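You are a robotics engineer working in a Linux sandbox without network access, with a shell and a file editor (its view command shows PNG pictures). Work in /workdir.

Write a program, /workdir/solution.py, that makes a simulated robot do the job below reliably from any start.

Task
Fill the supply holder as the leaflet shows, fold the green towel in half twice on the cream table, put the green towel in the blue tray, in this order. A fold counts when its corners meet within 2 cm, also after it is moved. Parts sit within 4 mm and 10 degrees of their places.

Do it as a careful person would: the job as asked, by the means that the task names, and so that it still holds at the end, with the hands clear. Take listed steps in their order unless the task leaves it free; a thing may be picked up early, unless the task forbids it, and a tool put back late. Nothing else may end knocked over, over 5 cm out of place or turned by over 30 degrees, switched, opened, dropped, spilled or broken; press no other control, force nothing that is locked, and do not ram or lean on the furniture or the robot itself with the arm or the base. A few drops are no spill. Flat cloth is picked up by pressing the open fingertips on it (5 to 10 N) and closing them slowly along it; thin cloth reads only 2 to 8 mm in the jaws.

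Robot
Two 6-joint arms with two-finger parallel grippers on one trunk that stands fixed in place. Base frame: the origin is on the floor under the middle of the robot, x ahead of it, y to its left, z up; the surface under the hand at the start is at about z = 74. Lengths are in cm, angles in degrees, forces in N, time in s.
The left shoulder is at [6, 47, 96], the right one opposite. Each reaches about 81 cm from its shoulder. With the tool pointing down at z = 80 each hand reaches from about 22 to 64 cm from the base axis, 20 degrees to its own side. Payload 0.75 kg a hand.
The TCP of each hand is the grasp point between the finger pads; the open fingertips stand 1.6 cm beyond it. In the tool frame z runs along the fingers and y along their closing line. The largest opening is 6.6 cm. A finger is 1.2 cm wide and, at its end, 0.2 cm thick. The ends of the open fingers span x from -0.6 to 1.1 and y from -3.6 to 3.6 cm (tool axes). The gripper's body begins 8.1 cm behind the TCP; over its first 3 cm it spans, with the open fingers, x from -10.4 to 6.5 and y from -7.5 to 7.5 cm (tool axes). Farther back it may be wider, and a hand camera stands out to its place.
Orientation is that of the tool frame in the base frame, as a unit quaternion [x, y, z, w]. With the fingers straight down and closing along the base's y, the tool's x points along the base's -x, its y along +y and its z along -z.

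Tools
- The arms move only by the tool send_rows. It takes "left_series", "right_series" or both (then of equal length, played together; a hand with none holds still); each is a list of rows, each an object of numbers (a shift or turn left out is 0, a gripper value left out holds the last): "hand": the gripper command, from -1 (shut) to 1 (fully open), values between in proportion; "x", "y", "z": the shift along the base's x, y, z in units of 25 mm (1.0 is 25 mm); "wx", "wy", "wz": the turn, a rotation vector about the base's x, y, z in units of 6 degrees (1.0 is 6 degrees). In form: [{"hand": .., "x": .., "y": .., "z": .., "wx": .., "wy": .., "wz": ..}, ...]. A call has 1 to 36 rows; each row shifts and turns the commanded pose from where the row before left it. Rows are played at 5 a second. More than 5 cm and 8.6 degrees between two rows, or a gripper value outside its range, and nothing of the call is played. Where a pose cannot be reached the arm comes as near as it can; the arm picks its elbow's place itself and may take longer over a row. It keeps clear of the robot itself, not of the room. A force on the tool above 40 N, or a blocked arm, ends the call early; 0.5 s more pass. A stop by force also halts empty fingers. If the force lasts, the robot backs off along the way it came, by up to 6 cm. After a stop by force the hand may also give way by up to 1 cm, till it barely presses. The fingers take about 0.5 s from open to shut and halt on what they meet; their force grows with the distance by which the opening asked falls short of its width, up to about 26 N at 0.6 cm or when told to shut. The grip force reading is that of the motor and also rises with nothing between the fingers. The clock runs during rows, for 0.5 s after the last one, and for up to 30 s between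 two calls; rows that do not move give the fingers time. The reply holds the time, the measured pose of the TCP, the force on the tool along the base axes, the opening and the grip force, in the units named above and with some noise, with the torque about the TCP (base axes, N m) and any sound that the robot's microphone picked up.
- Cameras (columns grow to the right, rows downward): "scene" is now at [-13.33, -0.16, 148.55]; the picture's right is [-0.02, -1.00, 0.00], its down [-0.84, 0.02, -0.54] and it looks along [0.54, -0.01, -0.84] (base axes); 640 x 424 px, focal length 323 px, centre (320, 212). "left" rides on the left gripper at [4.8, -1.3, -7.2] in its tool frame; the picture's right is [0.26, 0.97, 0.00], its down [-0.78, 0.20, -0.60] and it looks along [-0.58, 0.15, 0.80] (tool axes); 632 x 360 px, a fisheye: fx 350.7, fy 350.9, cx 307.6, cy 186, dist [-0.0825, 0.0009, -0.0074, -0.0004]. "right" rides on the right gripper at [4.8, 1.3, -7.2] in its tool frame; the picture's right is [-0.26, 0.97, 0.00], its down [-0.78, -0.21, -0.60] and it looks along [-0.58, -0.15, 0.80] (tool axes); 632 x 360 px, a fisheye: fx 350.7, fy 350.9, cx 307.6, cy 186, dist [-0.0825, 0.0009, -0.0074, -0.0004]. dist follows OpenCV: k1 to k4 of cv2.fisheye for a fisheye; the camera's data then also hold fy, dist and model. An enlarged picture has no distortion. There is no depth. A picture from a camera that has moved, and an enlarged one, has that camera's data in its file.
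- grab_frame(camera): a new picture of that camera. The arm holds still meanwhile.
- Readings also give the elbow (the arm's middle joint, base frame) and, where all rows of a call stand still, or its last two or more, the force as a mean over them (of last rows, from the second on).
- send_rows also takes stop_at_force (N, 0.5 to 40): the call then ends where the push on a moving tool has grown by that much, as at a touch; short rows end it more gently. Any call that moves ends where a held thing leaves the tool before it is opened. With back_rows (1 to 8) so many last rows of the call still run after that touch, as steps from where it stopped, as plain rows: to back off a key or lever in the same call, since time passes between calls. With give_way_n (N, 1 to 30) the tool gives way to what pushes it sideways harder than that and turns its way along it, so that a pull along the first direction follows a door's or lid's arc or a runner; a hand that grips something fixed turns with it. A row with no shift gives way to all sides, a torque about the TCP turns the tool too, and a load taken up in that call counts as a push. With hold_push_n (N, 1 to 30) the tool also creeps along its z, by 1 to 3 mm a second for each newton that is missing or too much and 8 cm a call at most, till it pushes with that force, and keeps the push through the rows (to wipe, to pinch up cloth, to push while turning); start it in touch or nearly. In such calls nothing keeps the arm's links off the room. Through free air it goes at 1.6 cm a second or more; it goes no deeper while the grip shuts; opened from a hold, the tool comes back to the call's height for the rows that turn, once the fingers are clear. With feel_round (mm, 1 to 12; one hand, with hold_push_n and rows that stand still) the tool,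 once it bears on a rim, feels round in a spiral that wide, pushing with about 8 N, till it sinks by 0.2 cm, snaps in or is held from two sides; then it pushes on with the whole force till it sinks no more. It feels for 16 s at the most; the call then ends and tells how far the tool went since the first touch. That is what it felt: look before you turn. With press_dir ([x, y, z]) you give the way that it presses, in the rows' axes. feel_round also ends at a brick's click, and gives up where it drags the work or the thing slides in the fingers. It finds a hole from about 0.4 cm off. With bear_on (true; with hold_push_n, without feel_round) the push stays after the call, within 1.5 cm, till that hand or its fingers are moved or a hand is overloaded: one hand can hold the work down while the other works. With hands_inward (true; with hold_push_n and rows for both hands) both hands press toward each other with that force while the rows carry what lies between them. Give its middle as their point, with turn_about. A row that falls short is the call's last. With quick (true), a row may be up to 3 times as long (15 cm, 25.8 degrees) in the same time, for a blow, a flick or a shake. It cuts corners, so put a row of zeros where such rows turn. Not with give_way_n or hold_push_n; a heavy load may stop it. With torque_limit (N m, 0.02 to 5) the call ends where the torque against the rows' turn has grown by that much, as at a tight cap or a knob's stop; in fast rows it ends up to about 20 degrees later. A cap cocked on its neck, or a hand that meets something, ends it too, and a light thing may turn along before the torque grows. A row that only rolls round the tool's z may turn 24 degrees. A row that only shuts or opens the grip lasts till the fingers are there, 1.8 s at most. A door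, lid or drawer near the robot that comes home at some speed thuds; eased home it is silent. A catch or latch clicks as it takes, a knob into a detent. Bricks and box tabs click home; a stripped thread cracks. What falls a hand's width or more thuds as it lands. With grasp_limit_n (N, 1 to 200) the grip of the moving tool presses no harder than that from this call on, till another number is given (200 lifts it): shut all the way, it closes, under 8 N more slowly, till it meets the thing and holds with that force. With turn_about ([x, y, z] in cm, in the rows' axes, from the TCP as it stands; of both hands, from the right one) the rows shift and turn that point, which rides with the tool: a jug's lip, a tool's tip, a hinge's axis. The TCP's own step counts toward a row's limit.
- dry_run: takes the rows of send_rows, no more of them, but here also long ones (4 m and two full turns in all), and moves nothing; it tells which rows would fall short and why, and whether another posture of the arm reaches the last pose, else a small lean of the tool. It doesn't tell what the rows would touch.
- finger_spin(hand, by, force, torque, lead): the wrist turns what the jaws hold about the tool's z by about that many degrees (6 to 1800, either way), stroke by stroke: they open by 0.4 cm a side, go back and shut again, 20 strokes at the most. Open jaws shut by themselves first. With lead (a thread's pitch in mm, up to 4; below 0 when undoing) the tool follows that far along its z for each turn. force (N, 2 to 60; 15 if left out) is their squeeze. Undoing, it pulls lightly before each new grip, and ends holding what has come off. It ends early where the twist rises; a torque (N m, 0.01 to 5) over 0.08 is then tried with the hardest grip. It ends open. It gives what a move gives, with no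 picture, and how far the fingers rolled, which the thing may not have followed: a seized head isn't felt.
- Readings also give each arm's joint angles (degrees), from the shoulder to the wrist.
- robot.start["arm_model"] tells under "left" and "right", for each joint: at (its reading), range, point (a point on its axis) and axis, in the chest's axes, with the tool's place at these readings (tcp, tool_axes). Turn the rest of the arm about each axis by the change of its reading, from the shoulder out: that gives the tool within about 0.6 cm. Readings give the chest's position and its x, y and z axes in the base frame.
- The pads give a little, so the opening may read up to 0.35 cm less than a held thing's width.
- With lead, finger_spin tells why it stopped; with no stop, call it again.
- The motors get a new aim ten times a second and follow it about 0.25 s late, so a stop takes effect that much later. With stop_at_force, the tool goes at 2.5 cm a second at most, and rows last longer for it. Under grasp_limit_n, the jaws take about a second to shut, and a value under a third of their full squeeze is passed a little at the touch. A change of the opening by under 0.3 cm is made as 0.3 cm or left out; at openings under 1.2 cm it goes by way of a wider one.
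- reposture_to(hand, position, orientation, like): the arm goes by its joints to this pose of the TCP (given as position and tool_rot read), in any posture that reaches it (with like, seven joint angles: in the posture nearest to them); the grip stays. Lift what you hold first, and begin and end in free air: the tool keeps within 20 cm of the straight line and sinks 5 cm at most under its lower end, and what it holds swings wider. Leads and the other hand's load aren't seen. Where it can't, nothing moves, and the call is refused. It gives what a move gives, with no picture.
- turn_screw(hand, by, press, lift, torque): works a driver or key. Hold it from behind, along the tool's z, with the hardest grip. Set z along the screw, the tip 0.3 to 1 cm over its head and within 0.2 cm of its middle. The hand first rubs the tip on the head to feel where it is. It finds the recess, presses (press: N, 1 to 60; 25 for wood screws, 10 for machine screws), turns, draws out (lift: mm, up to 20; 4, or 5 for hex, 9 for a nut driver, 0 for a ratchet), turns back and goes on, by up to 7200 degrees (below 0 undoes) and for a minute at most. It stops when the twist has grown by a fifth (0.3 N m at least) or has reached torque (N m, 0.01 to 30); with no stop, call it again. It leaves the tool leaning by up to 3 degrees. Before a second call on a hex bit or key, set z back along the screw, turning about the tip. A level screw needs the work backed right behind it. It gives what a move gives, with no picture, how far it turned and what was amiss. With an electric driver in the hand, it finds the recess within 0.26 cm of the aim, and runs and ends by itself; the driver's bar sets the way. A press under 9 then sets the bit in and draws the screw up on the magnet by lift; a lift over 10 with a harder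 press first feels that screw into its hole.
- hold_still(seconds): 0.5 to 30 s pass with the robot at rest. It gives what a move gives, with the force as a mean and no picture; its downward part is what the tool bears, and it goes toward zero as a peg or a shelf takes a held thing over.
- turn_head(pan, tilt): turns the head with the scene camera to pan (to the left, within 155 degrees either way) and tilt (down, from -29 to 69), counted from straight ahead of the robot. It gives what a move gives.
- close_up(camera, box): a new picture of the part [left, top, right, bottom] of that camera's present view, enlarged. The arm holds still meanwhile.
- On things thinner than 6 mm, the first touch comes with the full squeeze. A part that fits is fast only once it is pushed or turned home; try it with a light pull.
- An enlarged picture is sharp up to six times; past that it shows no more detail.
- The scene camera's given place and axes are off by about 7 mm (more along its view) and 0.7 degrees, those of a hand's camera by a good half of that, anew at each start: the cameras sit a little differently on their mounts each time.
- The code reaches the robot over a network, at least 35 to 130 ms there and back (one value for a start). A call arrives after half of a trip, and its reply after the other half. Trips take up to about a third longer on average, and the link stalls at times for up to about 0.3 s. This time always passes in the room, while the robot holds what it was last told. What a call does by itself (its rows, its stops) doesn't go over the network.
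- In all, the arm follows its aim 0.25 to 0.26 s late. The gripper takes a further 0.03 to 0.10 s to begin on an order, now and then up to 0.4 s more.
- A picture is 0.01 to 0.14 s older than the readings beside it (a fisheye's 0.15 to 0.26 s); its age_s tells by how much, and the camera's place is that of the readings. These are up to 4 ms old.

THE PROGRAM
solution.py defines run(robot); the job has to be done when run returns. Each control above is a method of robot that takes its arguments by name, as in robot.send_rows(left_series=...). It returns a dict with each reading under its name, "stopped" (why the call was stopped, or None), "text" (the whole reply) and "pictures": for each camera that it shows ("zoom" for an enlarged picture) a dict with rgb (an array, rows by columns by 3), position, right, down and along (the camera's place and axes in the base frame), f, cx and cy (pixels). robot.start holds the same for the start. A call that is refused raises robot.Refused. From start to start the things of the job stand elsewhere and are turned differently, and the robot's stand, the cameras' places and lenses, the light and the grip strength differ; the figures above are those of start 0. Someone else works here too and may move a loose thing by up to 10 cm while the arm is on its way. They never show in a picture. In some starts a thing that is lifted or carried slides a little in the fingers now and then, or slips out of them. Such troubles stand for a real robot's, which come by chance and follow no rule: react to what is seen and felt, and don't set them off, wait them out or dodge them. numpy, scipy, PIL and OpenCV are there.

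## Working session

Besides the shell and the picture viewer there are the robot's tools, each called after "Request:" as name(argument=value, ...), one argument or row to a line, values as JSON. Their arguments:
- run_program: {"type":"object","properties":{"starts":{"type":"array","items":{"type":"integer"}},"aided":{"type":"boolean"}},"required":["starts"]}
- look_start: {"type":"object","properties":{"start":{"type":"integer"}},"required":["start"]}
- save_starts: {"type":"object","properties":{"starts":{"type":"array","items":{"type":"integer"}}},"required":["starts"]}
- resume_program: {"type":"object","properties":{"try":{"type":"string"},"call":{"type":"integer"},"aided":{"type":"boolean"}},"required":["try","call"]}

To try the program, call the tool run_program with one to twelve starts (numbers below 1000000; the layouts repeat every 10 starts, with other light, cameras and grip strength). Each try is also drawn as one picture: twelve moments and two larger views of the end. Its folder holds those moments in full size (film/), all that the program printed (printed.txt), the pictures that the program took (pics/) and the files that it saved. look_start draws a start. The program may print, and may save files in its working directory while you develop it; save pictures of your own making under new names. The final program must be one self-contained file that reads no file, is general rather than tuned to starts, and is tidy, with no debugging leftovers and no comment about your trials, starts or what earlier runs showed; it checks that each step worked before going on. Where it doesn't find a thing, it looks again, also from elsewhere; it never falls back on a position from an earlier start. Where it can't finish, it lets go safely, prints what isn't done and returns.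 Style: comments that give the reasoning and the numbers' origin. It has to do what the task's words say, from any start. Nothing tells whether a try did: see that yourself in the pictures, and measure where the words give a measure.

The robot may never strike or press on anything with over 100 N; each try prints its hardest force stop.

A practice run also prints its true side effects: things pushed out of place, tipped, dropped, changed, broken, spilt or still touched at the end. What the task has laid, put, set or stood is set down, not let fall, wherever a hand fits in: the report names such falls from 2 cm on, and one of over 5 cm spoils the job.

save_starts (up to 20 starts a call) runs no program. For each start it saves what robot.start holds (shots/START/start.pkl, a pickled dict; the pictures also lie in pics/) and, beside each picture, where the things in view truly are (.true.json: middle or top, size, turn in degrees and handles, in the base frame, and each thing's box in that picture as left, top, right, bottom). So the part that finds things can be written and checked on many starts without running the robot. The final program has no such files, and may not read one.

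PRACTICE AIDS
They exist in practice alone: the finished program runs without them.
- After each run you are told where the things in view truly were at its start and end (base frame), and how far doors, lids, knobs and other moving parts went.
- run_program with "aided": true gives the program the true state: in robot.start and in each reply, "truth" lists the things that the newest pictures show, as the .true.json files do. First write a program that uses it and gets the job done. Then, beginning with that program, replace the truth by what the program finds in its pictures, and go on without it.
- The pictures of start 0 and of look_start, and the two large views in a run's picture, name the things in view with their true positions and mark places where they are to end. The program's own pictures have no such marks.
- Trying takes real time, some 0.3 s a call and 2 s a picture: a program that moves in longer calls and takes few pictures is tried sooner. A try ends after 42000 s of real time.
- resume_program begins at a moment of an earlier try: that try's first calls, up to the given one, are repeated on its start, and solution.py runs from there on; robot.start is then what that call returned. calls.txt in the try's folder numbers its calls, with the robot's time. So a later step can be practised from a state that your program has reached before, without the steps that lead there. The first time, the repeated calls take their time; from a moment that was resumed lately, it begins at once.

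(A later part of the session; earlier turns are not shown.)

```bash
cd /workdir; cat src/10_geometry.py src/15_things.py
```

```text
import copy
import itertools

import cv2
import numpy as np
from scipy.optimize import least_squares, linear_sum_assignment
from scipy.spatial.transform import Rotation

TABLE = 74.0                       # height of the table top (task text)
UP = np.array([0.0, 0.0, 1.0])
DOWN = np.diag([-1.0, 1.0, -1.0])  # fingers straight down, closing along y
TIP = 1.6                          # open fingertips beyond the TCP (task text)


class Trouble(Exception):
    """A step did not work and cannot be mended."""


# ---------------------------------------------------------------- geometry

def rot(degrees):
    """Rotation matrix of a rotation vector in degrees."""
    return Rotation.from_rotvec(np.asarray(degrees, float), degrees=True).as_matrix()


def rotvec(matrix):
    return Rotation.from_matrix(matrix).as_rotvec(degrees=True)


def unit(v):
    v = np.asarray(v, float)
    return v / (np.linalg.norm(v, axis=-1, keepdims=True) + 1e-12)


def norm(v):
    return np.linalg.norm(v, axis=-1)


def heading(v):
    return np.degrees(np.arctan2(v[1], v[0]))


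def at(xy, z):
    """The point(s) xy at height z."""
    xy = np.asarray(xy, float)[..., :2]
    return np.concatenate([xy, np.full(xy.shape[:-1] + (1,), float(z))], axis=-1)


def sample(image, uv, outside=0):
    """Bilinear look-up of an image at an array of pixel places."""
    flat = np.nan_to_num(np.asarray(uv, np.float32).reshape(-1, 2), nan=-9).clip(-9, 30000)
    rows = np.pad(flat, ((0, -len(flat) % 1024), (0, 0))).reshape(-1, 1024, 2)  # remap limits its width
    out = cv2.remap(image, rows, None, cv2.INTER_LINEAR, borderValue=(outside,) * 3)
    return out.reshape((-1,) + image.shape[2:])[:len(flat)].reshape(np.shape(uv)[:-1] + image.shape[2:])


def blur(image, sigma):
    return cv2.GaussianBlur(image.astype(np.float32), (0, 0), sigma)


def disc(radius):
    size = 2 * int(round(radius)) + 1
    return cv2.getStructuringElement(cv2.MORPH_ELLIPSE, (size, size))


class View:
    """A picture with its camera (pinhole or fisheye)."""

    def __init__(self, picture):
        self.rgb = np.ascontiguousarray(picture["rgb"], np.uint8)
        self.pos = np.array(picture["position"], float)
        u, _, vt = np.linalg.svd(np.column_stack([picture[k] for k in ("right", "down", "along")]))
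        self.axes = u @ vt
        self.focal = np.array([picture["f"], picture.get("fy", picture["f"])], float)
        self.centre = np.array([picture["cx"], picture["cy"]], float)
        self.size = np.array(self.rgb.shape[1::-1])
        self.dist = np.array(picture["dist"], float) if picture.get("model") == "fisheye" else None
        self.maps = {}  # colour maps, made when first needed

    def _bend(self, angle):
        return angle * (1 + sum(k * angle ** (2 * i + 2) for i, k in enumerate(self.dist)))

    def project(self, points):
        c = (np.asarray(points, float) - self.pos) @ self.axes
        if self.dist is None:
            return self.centre + self.focal * c[..., :2] / np.maximum(c[..., 2:], 1e-3)
        r = norm(c[..., :2])[..., None] + 1e-9
        angle = np.minimum(np.arctan2(r, c[..., 2:]), 1.3)  # the lens model folds back beyond this
        return self.centre + self.focal * c[..., :2] * self._bend(angle) / r

    def rays(self, uv):
        m = (np.asarray(uv, float) - self.centre) / self.focal
        if self.dist is None:
            return unit(at(m, 1)) @ self.axes.T
        r = norm(m)[..., None] + 1e-9
        angles = np.linspace(0, 1.3, 400)
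        angle = np.interp(r, self._bend(angles), angles)
        return np.concatenate([m / r * np.sin(angle), np.cos(angle)], axis=-1) @ self.axes.T

    def on_plane(self, uv, z):
        """Where the pixels' rays meet the level plane at height z."""
        d = self.rays(uv)
        return self.pos + d * (z - self.pos[2]) / np.minimum(d[..., 2:], -1e-3)

    def inside(self, uv, margin=0):
        return np.all((uv >= margin) & (uv <= self.size - 1 - margin), axis=-1)

    def moved(self, change, pivot):
        """This view with its camera turned about pivot (change[:3], degrees) and shifted (change[3:])."""
        view, turn = copy.copy(self), rot(change[:3])
        view.axes = turn @ self.axes
        view.pos = pivot + turn @ (self.pos - pivot) + change[3:]
        return view


class Plan:
    """A square grid over a level rectangle, for looking at the table straight from above."""

    def __init__(self, low, high, cell, z):
        self.low, self.cell, self.z = np.array(low, float)[:2], cell, z
        self.shape = tuple(np.ceil((np.array(high)[:2] - self.low) / cell).astype(int))[::-1]
        self.points = self.place(np.dstack(np.meshgrid(np.arange(self.shape[1]), np.arange(self.shape[0]))))

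    def place(self, ij):
        return at(self.low + np.asarray(ij) * self.cell, self.z)

    def index(self, points):
        return (np.asarray(points)[..., :2] - self.low) / self.cell

    def draw(self, view, image):
        return sample(image, view.project(self.points))

# ---------------------------------------------------------------- shapes of the things

class Solid:
    """A rigid thing with a pose; subclasses give its shape in its own axes."""

    def __init__(self, pos, axes=np.eye(3)):
        self.pos, self.axes = np.array(pos, float), axes

    def local(self, points):
        return (points - self.pos) @ self.axes

    def world(self, points):
        return self.pos + np.asarray(points, float) @ self.axes.T

    def posed(self, pos, axes):
        thing = copy.copy(self)
        thing.pos, thing.axes = np.array(pos, float), axes
        return thing

    def moved(self, change, pivot):
        turn = rot(change[:3])
        return self.posed(pivot + turn @ (self.pos - pivot) + change[3:], turn @ self.axes)

    def levelled(self):
        """The thing flat on the table, with the same heading."""
        return self.posed(at(self.pos, TABLE), rot([0, 0, heading(self.axes[:, 0])]))

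    def distance(self, points):
        """Signed distance of points from the surface (a lower bound off the corners)."""
        return self.gap(self.local(points))


def box_gap(points, low, high):
    return np.maximum(np.subtract(low, points), points - high).max(-1)


def line(a, b, step=0.3):
    """Points along an edge, ends left out, each with the edge's direction."""
    a, b = np.array(a, float), np.array(b, float)
    count = max(int(norm(b - a) / step), 1)
    points = a + (np.arange(count)[:, None] + 0.5) / count * (b - a)
    return np.hstack([points, np.tile(unit(b - a), (count, 1))])


def ring(centre, radius, step=0.25):
    a = np.linspace(0, 2 * np.pi, max(int(2 * np.pi * radius / step), 8), endpoint=False)
    out, along = np.c_[np.cos(a), np.sin(a), 0 * a], np.c_[-np.sin(a), np.cos(a), 0 * a]
    return np.hstack([np.array(centre) + radius * out, along])


def flanks(foot, lower, upper, eye):
    """The two outlines, seen from eye, of an upright cone between the rings lower and upper (height, radius)."""
    (z0, r0), (z1, r1) = lower, upper
    towards = eye - at(foot, 0)
    slope = (r1 - r0) / (z1 - z0)
    cosine = (r0 + slope * (towards[2] - z0)) / max(norm(towards[:2]), 1e-6)
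    if abs(cosine) >= 1:
        return []
    ways = [rot([0, 0, s * np.degrees(np.arccos(cosine))]) @ unit(at(towards, 0)) for s in (-1, 1)]
    return [line(at(foot, z0) + r0 * way, at(foot, z1) + r1 * way, 0.2) for way in ways]


class Part(Solid):
    """A round part, its origin in the middle of its foot. Its profile runs from the foot's rim up and then
    in over the top, as (height, radius, colour of the band that ends there)."""

    def __init__(self, name, colour, profile):
        super().__init__(np.zeros(3))
        self.name, self.colour, self.profile = name, colour, profile
        self.height, self.radius = max(p[0] for p in profile), max(p[1] for p in profile)
        self.top_radius = max(p[1] for p in profile if p[0] == self.height)
        self.bands = [(a[:2], b[:2], b[2]) for a, b in zip(profile, profile[1:])]

    def gap(self, points):
        side = [p for a, b, _ in self.bands if b[0] > a[0] for p in (a, b)]
        z = points[..., 2]
        radius = np.interp(z, [p[0] for p in side], [p[1] for p in side])
        return np.maximum(norm(points[..., :2]) - radius, np.maximum(-z, z - self.height))

    def edges(self, eye):
        found = [ring([0, 0, z], r) for z, r, _ in self.profile if r > 0]
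        return np.vstack(found + [e for a, b, _ in self.bands if b[0] > a[0] for e in flanks([0, 0], a, b, eye)])

    def patches(self):
        """Sample points of the surface with their normals, areas and colours."""
        out = []
        for (z0, r0), (z1, r1), colour in self.bands:
            length = np.hypot(z1 - z0, r1 - r0)
            rings = int(np.ceil(length / 0.9)) if colour else 0
            for t in (np.arange(rings) + 0.5) / max(rings, 1):
                z, r = z0 + t * (z1 - z0), r0 + t * (r1 - r0)
                for way in ring([0, 0, 0], 1, 0.6)[:, :3]:
                    normal = (way * (z1 - z0) - UP * (r1 - r0)) / length
                    out.append((way * r + UP * z, normal, r * length / rings, colour))
        return [np.array(column) for column in zip(*out)]


def spool(colour):
    return Part(f"{colour} spool", colour, [(0, 2.2, None), (3.0, 2.2, colour), (3.0, 1.11, colour),
                                            (3.0, 0.69, "white"), (3.0, 0, None)])


# The supplies in the order of the leaflet's steps; sizes as measured in close pictures.
PARTS = [spool("red"), spool("black"), spool("green"),
         Part("glue bottle", "orange", [(0, 1.45, None), (1.5, 1.5, None), (3.94, 1.5, "orange"), (4.58, 1.5, None),
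                                        (5.37, 0.8, "white"), (6.06, 0.8, "orange"), (7.8, 0.19, "orange"),
                                        (7.8, 0, None)]),
         Part("grease pot", "yellow", [(0, 2.07, None), (2.36, 2.14, "black"), (3.3, 2.15, "yellow"), (3.3, 0, "yellow")]),
         Part("fuse jar", "blue", [(0, 1.71, None), (3.22, 1.78, None), (4.2, 1.8, "blue"), (4.2, 0, "blue")])]


class Holder(Solid):
    """The supply holder, its origin at the middle of its front foot edge and x towards its back: a plate
    with a raised rail of three pockets in front and three pegs behind (measured in close pictures)."""

    WIDTH, DEPTH, FLOOR = 21.0, 12.24, 0.57
    RAIL_DEPTH, RAIL_TOP = 6.0, 1.74
    POCKETS = [(3.09, 7.28, 1.64), (3.09, 0, 1.89), (3.09, -7.28, 2.24)]   # x, y, radius; left to right
    PEGS = [(9.46, 7.28, 0.5), (9.46, 0, 0.5), (9.46, -7.28, 0.5)]
    PEG_TOP, PEG_TAPER = 3.99, 0.6

    def gap(self, points):
        half, z = self.WIDTH / 2, points[..., 2]
        plate = box_gap(points, [0, -half, 0], [self.DEPTH, half, self.FLOOR])
        rail = box_gap(points, [0, -half, 0], [self.RAIL_DEPTH, half, self.RAIL_TOP])
        for x, y, r in self.POCKETS:
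            rail = np.maximum(rail, r - norm(points[..., :2] - [x, y]))
        pegs = [np.maximum(norm(points[..., :2] - [x, y]) - r, z - self.PEG_TOP) for x, y, r in self.PEGS]
        return np.min([plate, rail] + pegs, axis=0)

    def edges(self, eye):
        half, back, rail, floor, top = self.WIDTH / 2, self.DEPTH, self.RAIL_DEPTH, self.FLOOR, self.RAIL_TOP
        found = [line([x, -half, z], [x, half, z]) for x, z in ((0, 0), (0, top), (rail, top), (back, floor))]
        for y in (-half, half):
            found += [line([x0, y, z], [x1, y, z]) for x0, x1, z in ((0, rail, top), (rail, back, floor), (0, back, 0))]
        for x, y, r in self.POCKETS:
            found += [ring([x, y, top], r), ring([x, y, floor], r)]
        for x, y, r in self.PEGS:
            found += flanks([x, y], (floor, r), (self.PEG_TOP - self.PEG_TAPER, r), eye) + [ring([x, y, floor], r)]
        return np.vstack(found)


class Tray(Solid):
    """The blue tray, its origin in the middle of its foot and x along its length."""

    HALF, HEIGHT, WALL, FLOOR = np.array([13.0, 10.0]), 3.5, 0.3, 0.4

    def gap(self, points):
        hollow = box_gap(points, at(self.WALL - self.HALF, self.FLOOR), at(self.HALF - self.WALL, 99))
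        return np.maximum(box_gap(points, at(-self.HALF, 0), at(self.HALF, self.HEIGHT)), -hollow)

    def edges(self, eye):
        corners = self.HALF * [[1, 1], [1, -1], [-1, -1], [-1, 1], [1, 1]]
        return np.vstack([line(at(a, z), at(b, z), 0.5) for a, b in zip(corners, corners[1:]) for z in (0, self.HEIGHT)])


# ---------------------------------------------------------------- seeing

# Hue (degrees), saturation and brightness (table = 1) of each colour, once the picture is balanced on the table.
COLOURS = {"red": ((-25, 10), (0.42, 2), (0.2, 9)), "orange": ((15, 34), (0.6, 2), (0.3, 9)),
           "yellow": ((38, 58), (0.56, 2), (0.4, 9)), "green": ((100, 170), (0.3, 2), (0.12, 9)),
           "blue": ((198, 238), (0.33, 2), (0.15, 9)), "wood": ((17, 38), (0.4, 0.7), (0.25, 1.0)),
           "black": ((-99, 999), (-1, 0.5), (-1, 0.42)), "white": ((-99, 999), (-1, 0.19), (0.6, 9)),
           "cream": ((28, 62), (0.15, 0.37), (0.55, 1.5))}
CREAM, PAPER = np.array([1.0, 0.93, 0.75]), np.array([1.1, 1.05, 0.96])   # table and leaflet in the same light


def table_colour(view):
    """Exposure and colour cast differ between pictures; the bare table is the commonest pale yellowish tone."""
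    uv = np.dstack(np.meshgrid(np.arange(0, view.size[0], 4), np.arange(0, view.size[1], 4)))
    rgb = view.rgb[::4, ::4].astype(np.float32)
    hue, saturation, value = cv2.cvtColor(rgb, cv2.COLOR_RGB2HSV).transpose(2, 0, 1)
    pale = (hue > 25) & (hue < 70) & (saturation > 0.14) & (saturation < 0.42) & (value > 50)
    pale &= view.rays(uv)[..., 2] < -0.6   # flatter rays meet the leaflet or the wall
    if pale.sum() < 60:
        return 160 * CREAM
    return np.median(rgb[pale & (value >= np.percentile(value[pale], 30))], axis=0)


def colour_map(view, name):
    """For each pixel, from 0 to 1, how well it has that colour."""
    if name not in view.maps:
        if "hsv" not in view.maps:
            balanced = blur(view.rgb, 0.7) * (CREAM / view.maps.get("table", table_colour(view)))
            view.maps["hsv"] = cv2.cvtColor(balanced.astype(np.float32), cv2.COLOR_RGB2HSV)
            view.maps["hsv"][..., 0] = (view.maps["hsv"][..., 0] + 60) % 360 - 60
        low, high = np.array(COLOURS[name], np.float32).T
        hsv = view.maps["hsv"]
        view.maps[name] = np.clip(0.5 + np.minimum(hsv - low, high - hsv) / np.float32([6, 0.1, 0.15]), 0, 1).prod(2)
    return view.maps[name]


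def part_scores(view, part, feet, mask=None):
    """How well the picture shows the part, turned as it is now, with its foot at each of the places feet.

    1 is a full match of its colours with none of its main colour round about; mask marks hidden pixels.
    """
    points, normals, areas, colours = part.patches()
    points, normals = feet[:, None] + points @ part.axes.T, normals @ part.axes.T
    weights = areas * np.clip((unit(view.pos - points) * normals).sum(2) - 0.15, 0, None)
    uv = view.project(points)
    whole = weights.sum(1)
    weights = weights * view.inside(uv) * (1 if mask is None else 1 - sample(mask, uv))
    match = np.zeros(weights.shape)
    for colour in set(colours):
        match[:, colours == colour] = sample(colour_map(view, colour), uv[:, colours == colour])
    score = np.ones(len(feet))
    for colour in set(colours):  # each colour has to be there, however small its area; a hidden one tells nothing
        own = colours == colour
        score *= ((weights * match)[:, own].sum(1) + 0.007 * whole) / (weights[:, own].sum(1) + 0.01 * whole)
    halo = ring([0, 0, part.height], part.top_radius + 0.6, 0.8)[:, :3] @ part.axes.T
    outward, halo = unit(halo - halo.mean(0)), feet[:, None] + halo
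    uv = view.project(halo)
    beyond = ((unit(view.pos - halo) * outward).sum(2) < 0) * view.inside(uv) * (1 if mask is None else 1 - sample(mask, uv))
    spill = (sample(colour_map(view, part.colour), uv) * beyond).sum(1) / (beyond.sum(1) + 0.5)
    return score ** (1 / len(set(colours))) * (1 - spill) * (weights.sum(1) > 0.5 * whole)


def best_foot(view, part, feet, mask=None):
    """The best of these places for the part, refined between them, and its score."""
    scores = part_scores(view, part, feet, mask)
    fine = feet[np.argsort(scores)[-6:], None] + at(list(itertools.product(np.arange(-0.3, 0.31, 0.15), repeat=2)), 0)
    scores = part_scores(view, part, fine.reshape(-1, 3), mask)
    return fine.reshape(-1, 3)[scores.argmax()], scores.max()


def edge_offsets(image, uv, normals, reach):
    """How far along its normal the nearest clear step of colour lies from each pixel; NaN where there is none."""
    steps = np.arange(-reach - 1, reach + 1.01, 0.5)
    across = uv[:, None] + steps[:, None] * normals[:, None]
    along = normals[:, None, ::-1] * [1, -1]
    profile = np.mean([sample(image, across + k * along) for k in (-1.5, 0, 1.5)], axis=0)
    slope, steps = norm(profile[:, 2:] - profile[:, :-2]), steps[1:-1]
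    best, rows = np.argmax((slope * np.exp(-0.5 * (steps / reach) ** 2))[:, 1:-1], 1) + 1, np.arange(len(uv))
    a, b, c = (slope[rows, best + k] for k in (-1, 0, 1))
    offsets = steps[best] + 0.25 * np.clip((a - c) / (a - 2 * b + c - 1e-9), -1, 1)
    return np.where((b > 3.5) & (b >= a) & (b >= c), offsets, np.nan)


def seen_edges(view, thing, others=(), mask=None):
    """The thing's edge points that nothing hides in this picture: places, pixels, and the edges' normals there."""
    edges = thing.edges(thing.local(view.pos))
    points, tangents = thing.world(edges[:, :3]), edges[:, 3:] @ thing.axes.T
    uv = view.project(points)
    sight = points[:, None] + unit(view.pos - points)[:, None] * np.geomspace(0.12, 11, 22)[:, None]
    clear = view.inside(uv, 5) & (thing.distance(sight).min(1) > -0.02)
    for other in others:
        clear &= other.distance(sight).min(1) > 0.15
    if mask is not None:
        clear &= sample(mask, uv) == 0
    along = unit(view.project(points + 0.01 * tangents) - uv)
    return points[clear], uv[clear], along[clear, ::-1] * [1, -1]


def align(view, thing, spread, reaches, pivot=None, start=None, others=(), mask=None):
    """Turn (about pivot) and shift a thing till its edges lie on the picture's.

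    spread is how far each of the six may be expected to be off, reaches are the search widths in pixels.
    Returns the change and the share of the visible edge points that found an edge within 1.2 pixels.
    """
    pivot = thing.pos if pivot is None else pivot
    change, share = np.zeros(6) if start is None else np.array(start, float), 0.0
    image, prior = blur(view.rgb, 0.7), np.diag(1 / np.maximum(spread, 1e-3) ** 2)
    for reach in reaches:
        points, uv, normals = seen_edges(view, thing.moved(change, pivot), others, mask)
        if len(points) < 20:
            return change, 0.0
        offsets = edge_offsets(image, uv, normals, reach)
        found = np.isfinite(offsets)
        arms = points - pivot - change[3:]
        moves = [np.cross(np.radians(e), arms) for e in np.eye(3)] + list(np.eye(3))
        slopes = np.column_stack([((view.project(points + 0.01 * m) - uv) * normals).sum(1) * 100 for m in moves])[found]
        step, offsets = np.zeros(6), offsets[found]
        for _ in range(6):  # Cauchy weights; neighbouring points err alike, so each counts for a tenth
            weights = 0.1 / ((0.2 * reach) ** 2 + (offsets - slopes @ step) ** 2)
            step = np.linalg.solve((slopes.T * weights) @ slopes + prior, (slopes.T * weights) @ offsets - prior @ change)
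        change = change + step
        share = np.sum(np.abs(offsets - slopes @ step) < 1.2) / len(points)
    return change, share


def rough_shift(view, thing, span, others=(), mask=None):
    """The level shift, up to span cm, that lays most of the thing's edges on steps in the picture."""
    points, _, normals = seen_edges(view, thing, others, mask)
    shifts = at(list(itertools.product(np.arange(-span, span + 0.01, 0.2), repeat=2)), 0)
    uv, image = view.project(points + shifts[:, None]), blur(view.rgb, 1.5)
    steps = np.minimum(norm(sample(image, uv + 2 * normals) - sample(image, uv - 2 * normals)), 25)
    steps = np.where(view.inside(uv, 4) & (True if mask is None else sample(mask, uv) == 0), steps, 8)
    return np.r_[0, 0, 0, shifts[steps.sum(1).argmax()]]


def blobs(mask, close=0, least=1):
    """Outer contours of a mask's patches, the largest first."""
    mask = cv2.morphologyEx(mask.astype(np.uint8), cv2.MORPH_CLOSE, disc(close))
    contours = cv2.findContours(mask, cv2.RETR_EXTERNAL, cv2.CHAIN_APPROX_NONE)[0]
    return sorted((c[:, 0] for c in contours if cv2.contourArea(c) >= least), key=lambda c: -cv2.contourArea(c))


def filled(contour, shape):
    return cv2.fillPoly(np.zeros(shape[:2], np.uint8), [np.round(contour).astype(np.int32)], 1)
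```

```bash
cd /workdir; cat src/20_robot.py src/30_calib.py
```

```text
# ---------------------------------------------------------------- arms

def finger_rings(opening):
    """Cross-sections of both fingers from tip to root, in tool axes, four corners each (measured in side views)."""
    sections = [(1.7, -0.5, 0.75, 0.0, 0.25), (0.85, -0.75, 0.95, 0.0, 0.5), (0.0, -1.0, 1.1, 0.0, 0.8),
                (-1.0, -1.35, 1.3, 0.05, 1.2), (-2.0, -1.7, 1.5, 0.1, 1.6), (-3.0, -2.15, 1.8, 0.15, 2.0),
                (-4.0, -2.6, 2.1, 0.2, 2.3), (-5.5, -3.1, 2.8, 0.3, 2.7)]   # z, x from, x to, inner and outer face
    return np.array([[[[x, side * (opening / 2 + y), z] for x in (x0, x1) for y in (inner, outer)]
                      for z, x0, x1, inner, outer in sections] for side in (-1, 1)])


def hand_points(opening):
    """Points on the outside of the hand, in tool axes: fingers, their rail, and the cameras on both sides."""
    rings = finger_rings(opening)
    boxes = [([-2, -7.6, -9.8], [2, 7.6, -7.3]), ([2, -2.3, -9.4], [6.4, 2.3, -7.0]), ([-12, -2.3, -13.8], [-7, 2.3, -9.4])]
    solid = [np.stack(np.meshgrid(*(np.linspace(a, b, int((b - a) / 1.5) + 2) for a, b in zip(*box))), -1) for box in boxes]
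    return np.vstack([p.reshape(-1, 3) for p in [rings, (rings[:, :, 1] + rings[:, :, 3]) / 2] + solid])


def tool(yaw=0.0, lean=0.0):
    """Tool axes: fingers down, the hand leaning back towards the robot by lean, all turned about the vertical by yaw."""
    return rot([0, 0, yaw]) @ rot([0, -lean, 0]) @ DOWN


class Arm:
    """One arm: its kinematics and what has been learned of the error of its readings.

    'True' poses are in the frame of the scene camera, in which everything is located.
    """

    JOINTS = [0, 1, 3, 4, 5, 6]    # the third of the seven listed joints is locked
    REACH = 59.3                   # shoulder to wrist: 60.6 when stretched, less a margin
    WRIST = 20.0                   # wrist to TCP (arm model)

    def __init__(self, rig, side):
        self.rig, self.side = rig, side
        self.sign = 1 if side == "left" else -1
        self.model = rig.state["arm_model"][side]
        self.chest = np.array(rig.state["chest position"], float)
        self.shoulder = self.chest + self.model["point"][1]
        self.sightings = []        # (read TCP, Jacobian, error as turn and shift)
        self.mount = None          # true less given place of the hand camera, tool axes

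    def reading(self, name):
        return self.rig.state[f"{self.side}_{name}"]

    @property
    def width(self):
        return self.reading("grip_width")

    def read_pose(self):
        return np.array(self.reading("position"), float), Rotation.from_quat(self.reading("tool_rot")).as_matrix()

    def _kinematics(self, angles):
        """TCP, tool axes, and the Jacobian (turn, shift) per degree of each joint."""
        m, turn, shift, axes, points = self.model, np.eye(3), self.chest, [], []
        for j in self.JOINTS:
            axis, point = np.array(m["axis"][j]), np.array(m["point"][j])
            axes.append(turn @ axis)
            points.append(turn @ point + shift)
            step = rot(axis * (angles[j] - m["at"][j]))
            shift, turn = shift + turn @ (point - step @ point), turn @ step
        tcp, axes = turn @ m["tcp"] + shift, np.array(axes)
        jacobian = np.hstack([axes, np.radians(np.cross(axes, tcp - np.array(points)))]).T
        return tcp, turn @ np.array(m["tool_axes"]).T, jacobian

    def _jacobian_at(self, pos, axes):
        angles = np.array(self.reading("joint angles"), float)
        for _ in range(25):
            tcp, tool, jacobian = self._kinematics(angles)
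            miss = np.r_[rotvec(axes @ tool.T), pos - tcp]
            if norm(miss) < 0.3:
                break
            step = np.linalg.solve(jacobian.T @ jacobian + 1e-3 * np.eye(6), jacobian.T @ miss)
            angles[self.JOINTS] += step / max(1, np.abs(step).max() / 20)
        return jacobian

    @staticmethod
    def _covariance(a, b):
        """Prior of the error at two poses: offsets of the joints (the wrist's are the large ones),
        the scene camera's own error, and a part that changes over a hand's length or two."""
        joints = np.diag(np.square([1.0, 1.0, 1.0, 4.0, 2.0, 3.0]))
        common = np.diag(np.square([0.5] * 3 + [1.0] * 3))
        local = np.diag(np.square([0.5] * 3 + [0.35] * 3)) * np.exp(-0.5 * (norm(a[0] - b[0]) / 15) ** 2)
        return a[1] @ joints @ b[1].T + common + local

    def learn(self, pos, axes):
        """Note that the tool is truly at this pose now."""
        read_pos, read_axes = self.read_pose()
        error = np.r_[rotvec(axes @ read_axes.T), pos - read_pos]
        self.sightings = [s for s in self.sightings if norm(s[0] - read_pos) > 2.5]
        self.sightings.append((read_pos, self._jacobian_at(read_pos, read_axes), error))
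        play = np.diag(np.square([0.35] * 3 + [0.15] * 3) .tolist() * len(self.sightings))
        gram = np.block([[self._covariance(a, b) for b in self.sightings] for a in self.sightings])
        self.weights = np.linalg.solve(gram + play, np.concatenate([s[2] for s in self.sightings]))

    def error(self, pos, axes):
        """Expected error (turn, shift) of the readings at a pose: a Gaussian process over the sightings."""
        if not self.sightings:
            return np.zeros(6)
        here = (pos, self._jacobian_at(pos, axes))
        return np.hstack([self._covariance(here, s) for s in self.sightings]) @ self.weights

    def pose(self):
        """Best estimate of the true pose."""
        pos, axes = self.read_pose()
        error = self.error(pos, axes)
        return pos + error[3:], rot(error[:3]) @ axes

    def to_reading(self, pos, axes):
        """What the arm will read when it is truly at this pose."""
        error = np.zeros(6)
        for _ in range(2):
            error = self.error(pos - error[3:], rot(-error[:3]) @ axes)
        return pos - error[3:], rot(-error[:3]) @ axes

    def reaches(self, pos, axes):
        pos, axes = self.to_reading(np.asarray(pos, float), axes)
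        return norm(pos - self.WRIST * axes[:, 2] - self.shoulder) < self.REACH

    def look(self):
        """A hand picture, its camera placed by the best estimate; view.tcp and view.tool are the pose with it."""
        self.rig.call("hold_still", seconds=0.5)  # the picture is up to 0.26 s old: let the arm settle
        view = View(self.rig.call("grab_frame", camera=self.side)["pictures"][self.side])
        read_pos, read_axes = self.read_pose()
        if self.mount is not None:
            view.pos = view.pos + read_axes @ self.mount
        view = view.moved(self.error(read_pos, read_axes), read_pos)
        view.tcp, view.tool = self.pose()
        return view

    def correct(self, change):
        """Learn from a picture whose camera had to be moved by change (about the TCP) to fit."""
        pos, axes = self.pose()
        self.learn(pos + change[3:], rot(change[:3]) @ axes)

    def go(self, *poses, **options):
        return self.rig.move({self: poses}, **options)

    def can_go(self, *poses):
        """Whether the robot itself expects to get through these poses."""
        read = [self.read_pose()] + [self.to_reading(np.asarray(p, float), r) for p, r in poses]
        rows = [row(b[0] - a[0], rotvec(b[1] @ a[1].T)) for a, b in zip(read, read[1:])]
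        reply = self.rig.robot.dry_run(**{f"{self.side}_series": rows})
        log('dry',reply)
        return not reply.get(f"{self.side} hand would fall short")

    def settle(self, pos, axes, tolerance, tries=7):
        """Creep onto a pose. Each joint sticks till its command is some millimetres ahead, so the miss is added
        to the command again and again, and more of it while nothing moves. Returns the miss that is left."""
        goal, goal_axes = self.to_reading(np.asarray(pos, float), axes)
        last, gain = None, 1.0
        for k in range(tries + 1):
            now, now_axes = self.read_pose()
            miss, turn = goal - now, rotvec(goal_axes @ now_axes.T)
            log('   settle',miss,turn)
            if norm(miss) < tolerance and norm(turn) < 12 * tolerance or k == tries:
                return norm(miss)
            gain = 1.0 if last is None or norm(miss - last) > 0.3 * norm(last) else min(2 * gain, 0.3 / norm(miss) + 1)
            last = miss
            if self.send([row(gain * miss / max(1, norm(miss) / 2), turn / max(1, norm(turn) / 5))])["stopped"]:
                return norm(miss)

    def send(self, rows, **options):
        return self.rig.call("send_rows", **{f"{self.side}_series": rows}, **options)

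    def grip(self, width, rows=3, **options):
        return self.send([{"hand": hand_value(width)}] + [{}] * (rows - 1), **options)


def hand_value(width):
    """Gripper command for an opening in cm."""
    return float(np.clip(width / 3.3 - 1, -1, 1))


def row(shift=(0, 0, 0), turn=(0, 0, 0)):
    """A row of send_rows from a shift in cm and a turn in degrees."""
    values = np.r_[np.asarray(shift, float) / 2.5, np.asarray(turn, float) / 6]
    return dict(zip(("x", "y", "z", "wx", "wy", "wz"), values.tolist()))


SCENE_PIVOT = np.array([50.0, 0.0, TABLE])


class Rig:
    """The robot with its latest readings."""

    def __init__(self, robot):
        self.robot, self.state = robot, dict(robot.start)
        self.left, self.right = Arm(self, "left"), Arm(self, "right")
        self.frame = None                 # the scene camera's whole view, for aiming its enlargements
        self.scene_error = np.zeros(6)    # its true less its given place: turn about SCENE_PIVOT, shift

    def call(self, name, **arguments):
        reply = getattr(self.robot, name)(**arguments)
        self.state.update(reply)
        return reply

    def move(self, paths, speed=15.0, opening=None, **options):
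        """Lead one or both tools through lists of true poses, at speed cm/s. Returns why it stopped, or None."""
        legs = {}
        for arm, poses in paths.items():
            read = [arm.read_pose()] + [arm.to_reading(np.asarray(p, float), r) for p, r in poses]
            legs[arm] = [(b[0] - a[0], rotvec(b[1] @ a[1].T)) for a, b in zip(read, read[1:])]
        series = {arm: [] for arm in paths}
        for leg in zip(*legs.values()):  # five rows a second; 6 degrees a row stays under the limit
            count = int(np.ceil(max(max(norm(d) * 5 / speed, norm(w) / 6, 1) for d, w in leg)))
            for arm, (d, w) in zip(legs, leg):
                series[arm] += [row(d / count, w / count) for _ in range(count)]
        for rows in series.values():
            if opening is not None:
                rows[0]["hand"] = hand_value(opening)
        total = len(next(iter(series.values())))
        for first in range(0, total, 36):
            part = {f"{arm.side}_series": rows[first:first + 36] for arm, rows in series.items()}
            stopped = self.call("send_rows", **part, **options)["stopped"]
            if stopped:
                return stopped
        return None

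    def park(self):
        """Both hands up and to the sides, where they hide nothing from the scene camera."""
        self.move({arm: [([25, arm.sign * 50, 108], DOWN)] for arm in (self.left, self.right)}, speed=20)

    def aim_head(self, pan, tilt):
        self.call("turn_head", pan=pan, tilt=tilt)
        self.call("hold_still", seconds=0.5)
        self.frame = View(self.call("grab_frame", camera="scene")["pictures"]["scene"])

    def zoom(self, points, margin=4):
        """An enlarged scene picture that shows these points."""
        frame = self.frame.moved(self.scene_error, SCENE_PIVOT)
        uv = frame.project(np.asarray(points, float).reshape(-1, 3))
        low = np.clip(uv.min(0) - margin, 0, frame.size - 20)
        high = np.clip(uv.max(0) + margin, low + 19, frame.size - 1)
        reply = self.call("close_up", camera="scene", box=[int(v) for v in np.r_[low, high]])
        return View(reply["pictures"]["zoom"]).moved(self.scene_error, SCENE_PIVOT)

# ---------------------------------------------------------------- where the hands truly are

def greenness(rgb):
    """How far green exceeds both other colours: about 0.16 on the towel's checks, 0 on table and tray."""
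    c = blur(rgb, 0.7)
    return np.clip((c[..., 1] - np.maximum(c[..., 0], c[..., 2])) / (c.sum(2) + 30), 0, 1)


def finger_mask(arm, view, margin=9):
    """The pixels of a hand picture that the fingers or the lens's dark corners may hide."""
    mask = np.zeros(view.rgb.shape[:2], np.uint8)
    for rings in finger_rings(arm.width):
        uv = view.project(view.tcp + rings @ view.tool.T)
        for near, far in zip(uv, uv[1:]):
            cv2.fillConvexPoly(mask, cv2.convexHull(np.vstack([near, far]).astype(np.int32)), 1)
    pixels = np.dstack(np.meshgrid(np.arange(view.size[0]), np.arange(view.size[1])))
    return cv2.dilate(mask | (norm(pixels - view.centre) > 312), disc(margin))


def find_mount(arm, view):
    """Correct the hand camera's place on its mount from where the two black fingertips show. False if they don't."""
    tips = view.tcp + np.array([[0.6, s * (arm.width / 2 + 0.06), TIP] for s in (-1, 1)]) @ view.tool.T
    value, seen = blur(view.rgb, 1.0).max(2), []
    for tip, side in zip(tips, (-1, 1)):
        expected = view.project(tip)
        inner = view.project(tip + view.tool @ [0.2, side * 0.6, -1.8]).astype(int)  # well inside that finger
        level = np.median(value[inner[1] - 8:inner[1] + 9, inner[0] - 8:inner[0] + 9])
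        dark = (value < 1.4 * level + 20).astype(np.uint8)
        labels = cv2.connectedComponents(dark & cv2.dilate(cv2.morphologyEx(dark, cv2.MORPH_OPEN, disc(4)), disc(4)))[1]
        pixels = np.argwhere(labels == labels[inner[1], inner[0]])[:, ::-1]
        pixels = pixels[norm(pixels - expected) < 45]
        if labels[inner[1], inner[0]] == 0 or len(pixels) < 100:
            return False
        outward = unit(view.project(tip + view.tool @ [0.1, -side * 0.04, 0]) - expected)
        seen.append(pixels[np.argsort(pixels @ outward)[-3:]].mean(0))
    fit = least_squares(lambda d: (view.project(tips - view.tool @ d) - seen).ravel(), np.zeros(3))
    if np.abs(fit.fun).max() > 3.5 or norm(fit.x) > 1.2:
        return False
    arm.mount = fit.x
    view.pos = view.pos + view.tool @ fit.x
    return True


def match_towel(view, mask, plan, pattern, span):
    """Move a hand camera till its picture of the flat towel matches pattern (greenness on plan).

    All turns up to span degrees are tried, since the checks repeat. Returns (correlation, change).
    """
    uv = np.dstack(np.meshgrid(np.arange(6, view.size[0] - 6, 4), np.arange(4, view.size[1] - 4, 4))).reshape(-1, 2)
    uv = uv[(mask[uv[:, 1], uv[:, 0]] == 0) & (view.rays(uv)[:, 2] < -0.55)]
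    rays, green, tcp = view.rays(uv), greenness(view.rgb), view.tcp

    def standard(values):
        return (values - values.mean(-1, keepdims=True)) / (values.std(-1, keepdims=True) + 1e-6)

    def hits(change, every):
        turn = rot(change[:3])
        origin, d = tcp + turn @ (view.pos - tcp) + change[3:], rays[::every] @ turn.T
        return plan.index(origin + d * (plan.z - origin[2]) / d[:, 2:])

    def refine(change, reference, seen, every):
        def misfit(x):
            return standard(sample(reference, hits(x, every))) - seen

        def slopes(x):  # wide differences: the look-up resolves 1/32 pixel only
            return np.column_stack([(misfit(x + e) - misfit(x - e)) / (2 * e.max())
                                    for e in np.diag([0.1] * 3 + [0.03] * 3)])
        fit = least_squares(misfit, change, slopes, loss="soft_l1", f_scale=0.5, max_nfev=25, x_scale=[3] * 3 + [1] * 3)
        return 1 - np.mean(fit.fun ** 2) / 2, fit.x

    coarse, seen = blur(pattern, 0.35 / plan.cell), standard(sample(blur(green, 4), uv[::5]))
    shifts = np.array(list(itertools.product(np.arange(-2, 2.1), repeat=2)))
    candidates = []
    for turn in itertools.product(np.arange(-span, span + 0.1, 2), repeat=3):
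        scores = standard(sample(coarse, hits(np.r_[turn, 0, 0, 0], 5) + shifts[:, None] / plan.cell)) @ seen
        candidates.append((scores.max(), np.r_[turn, shifts[scores.argmax()], 0]))
    candidates.sort(key=lambda c: -c[0])
    _, best = max((refine(c, coarse, seen, 5) for _, c in candidates[:8]), key=lambda c: c[0])
    return refine(best, blur(pattern, 0.1 / plan.cell), standard(sample(blur(green, 1), uv)), 1)


def sight_towel(arm, towel):
    """Learn the arm's error here from a hand picture of the flat towel. False if the towel doesn't match."""
    view = arm.look()
    if arm.mount is None:
        find_mount(arm, view)
    score, change = match_towel(view, finger_mask(arm, view), towel.plan, towel.pattern, 3 if arm.sightings else 9)
    if score > 0.8:
        arm.correct(change)
    log('sight',arm.side,score,change,arm.mount)
    return score > 0.8
```

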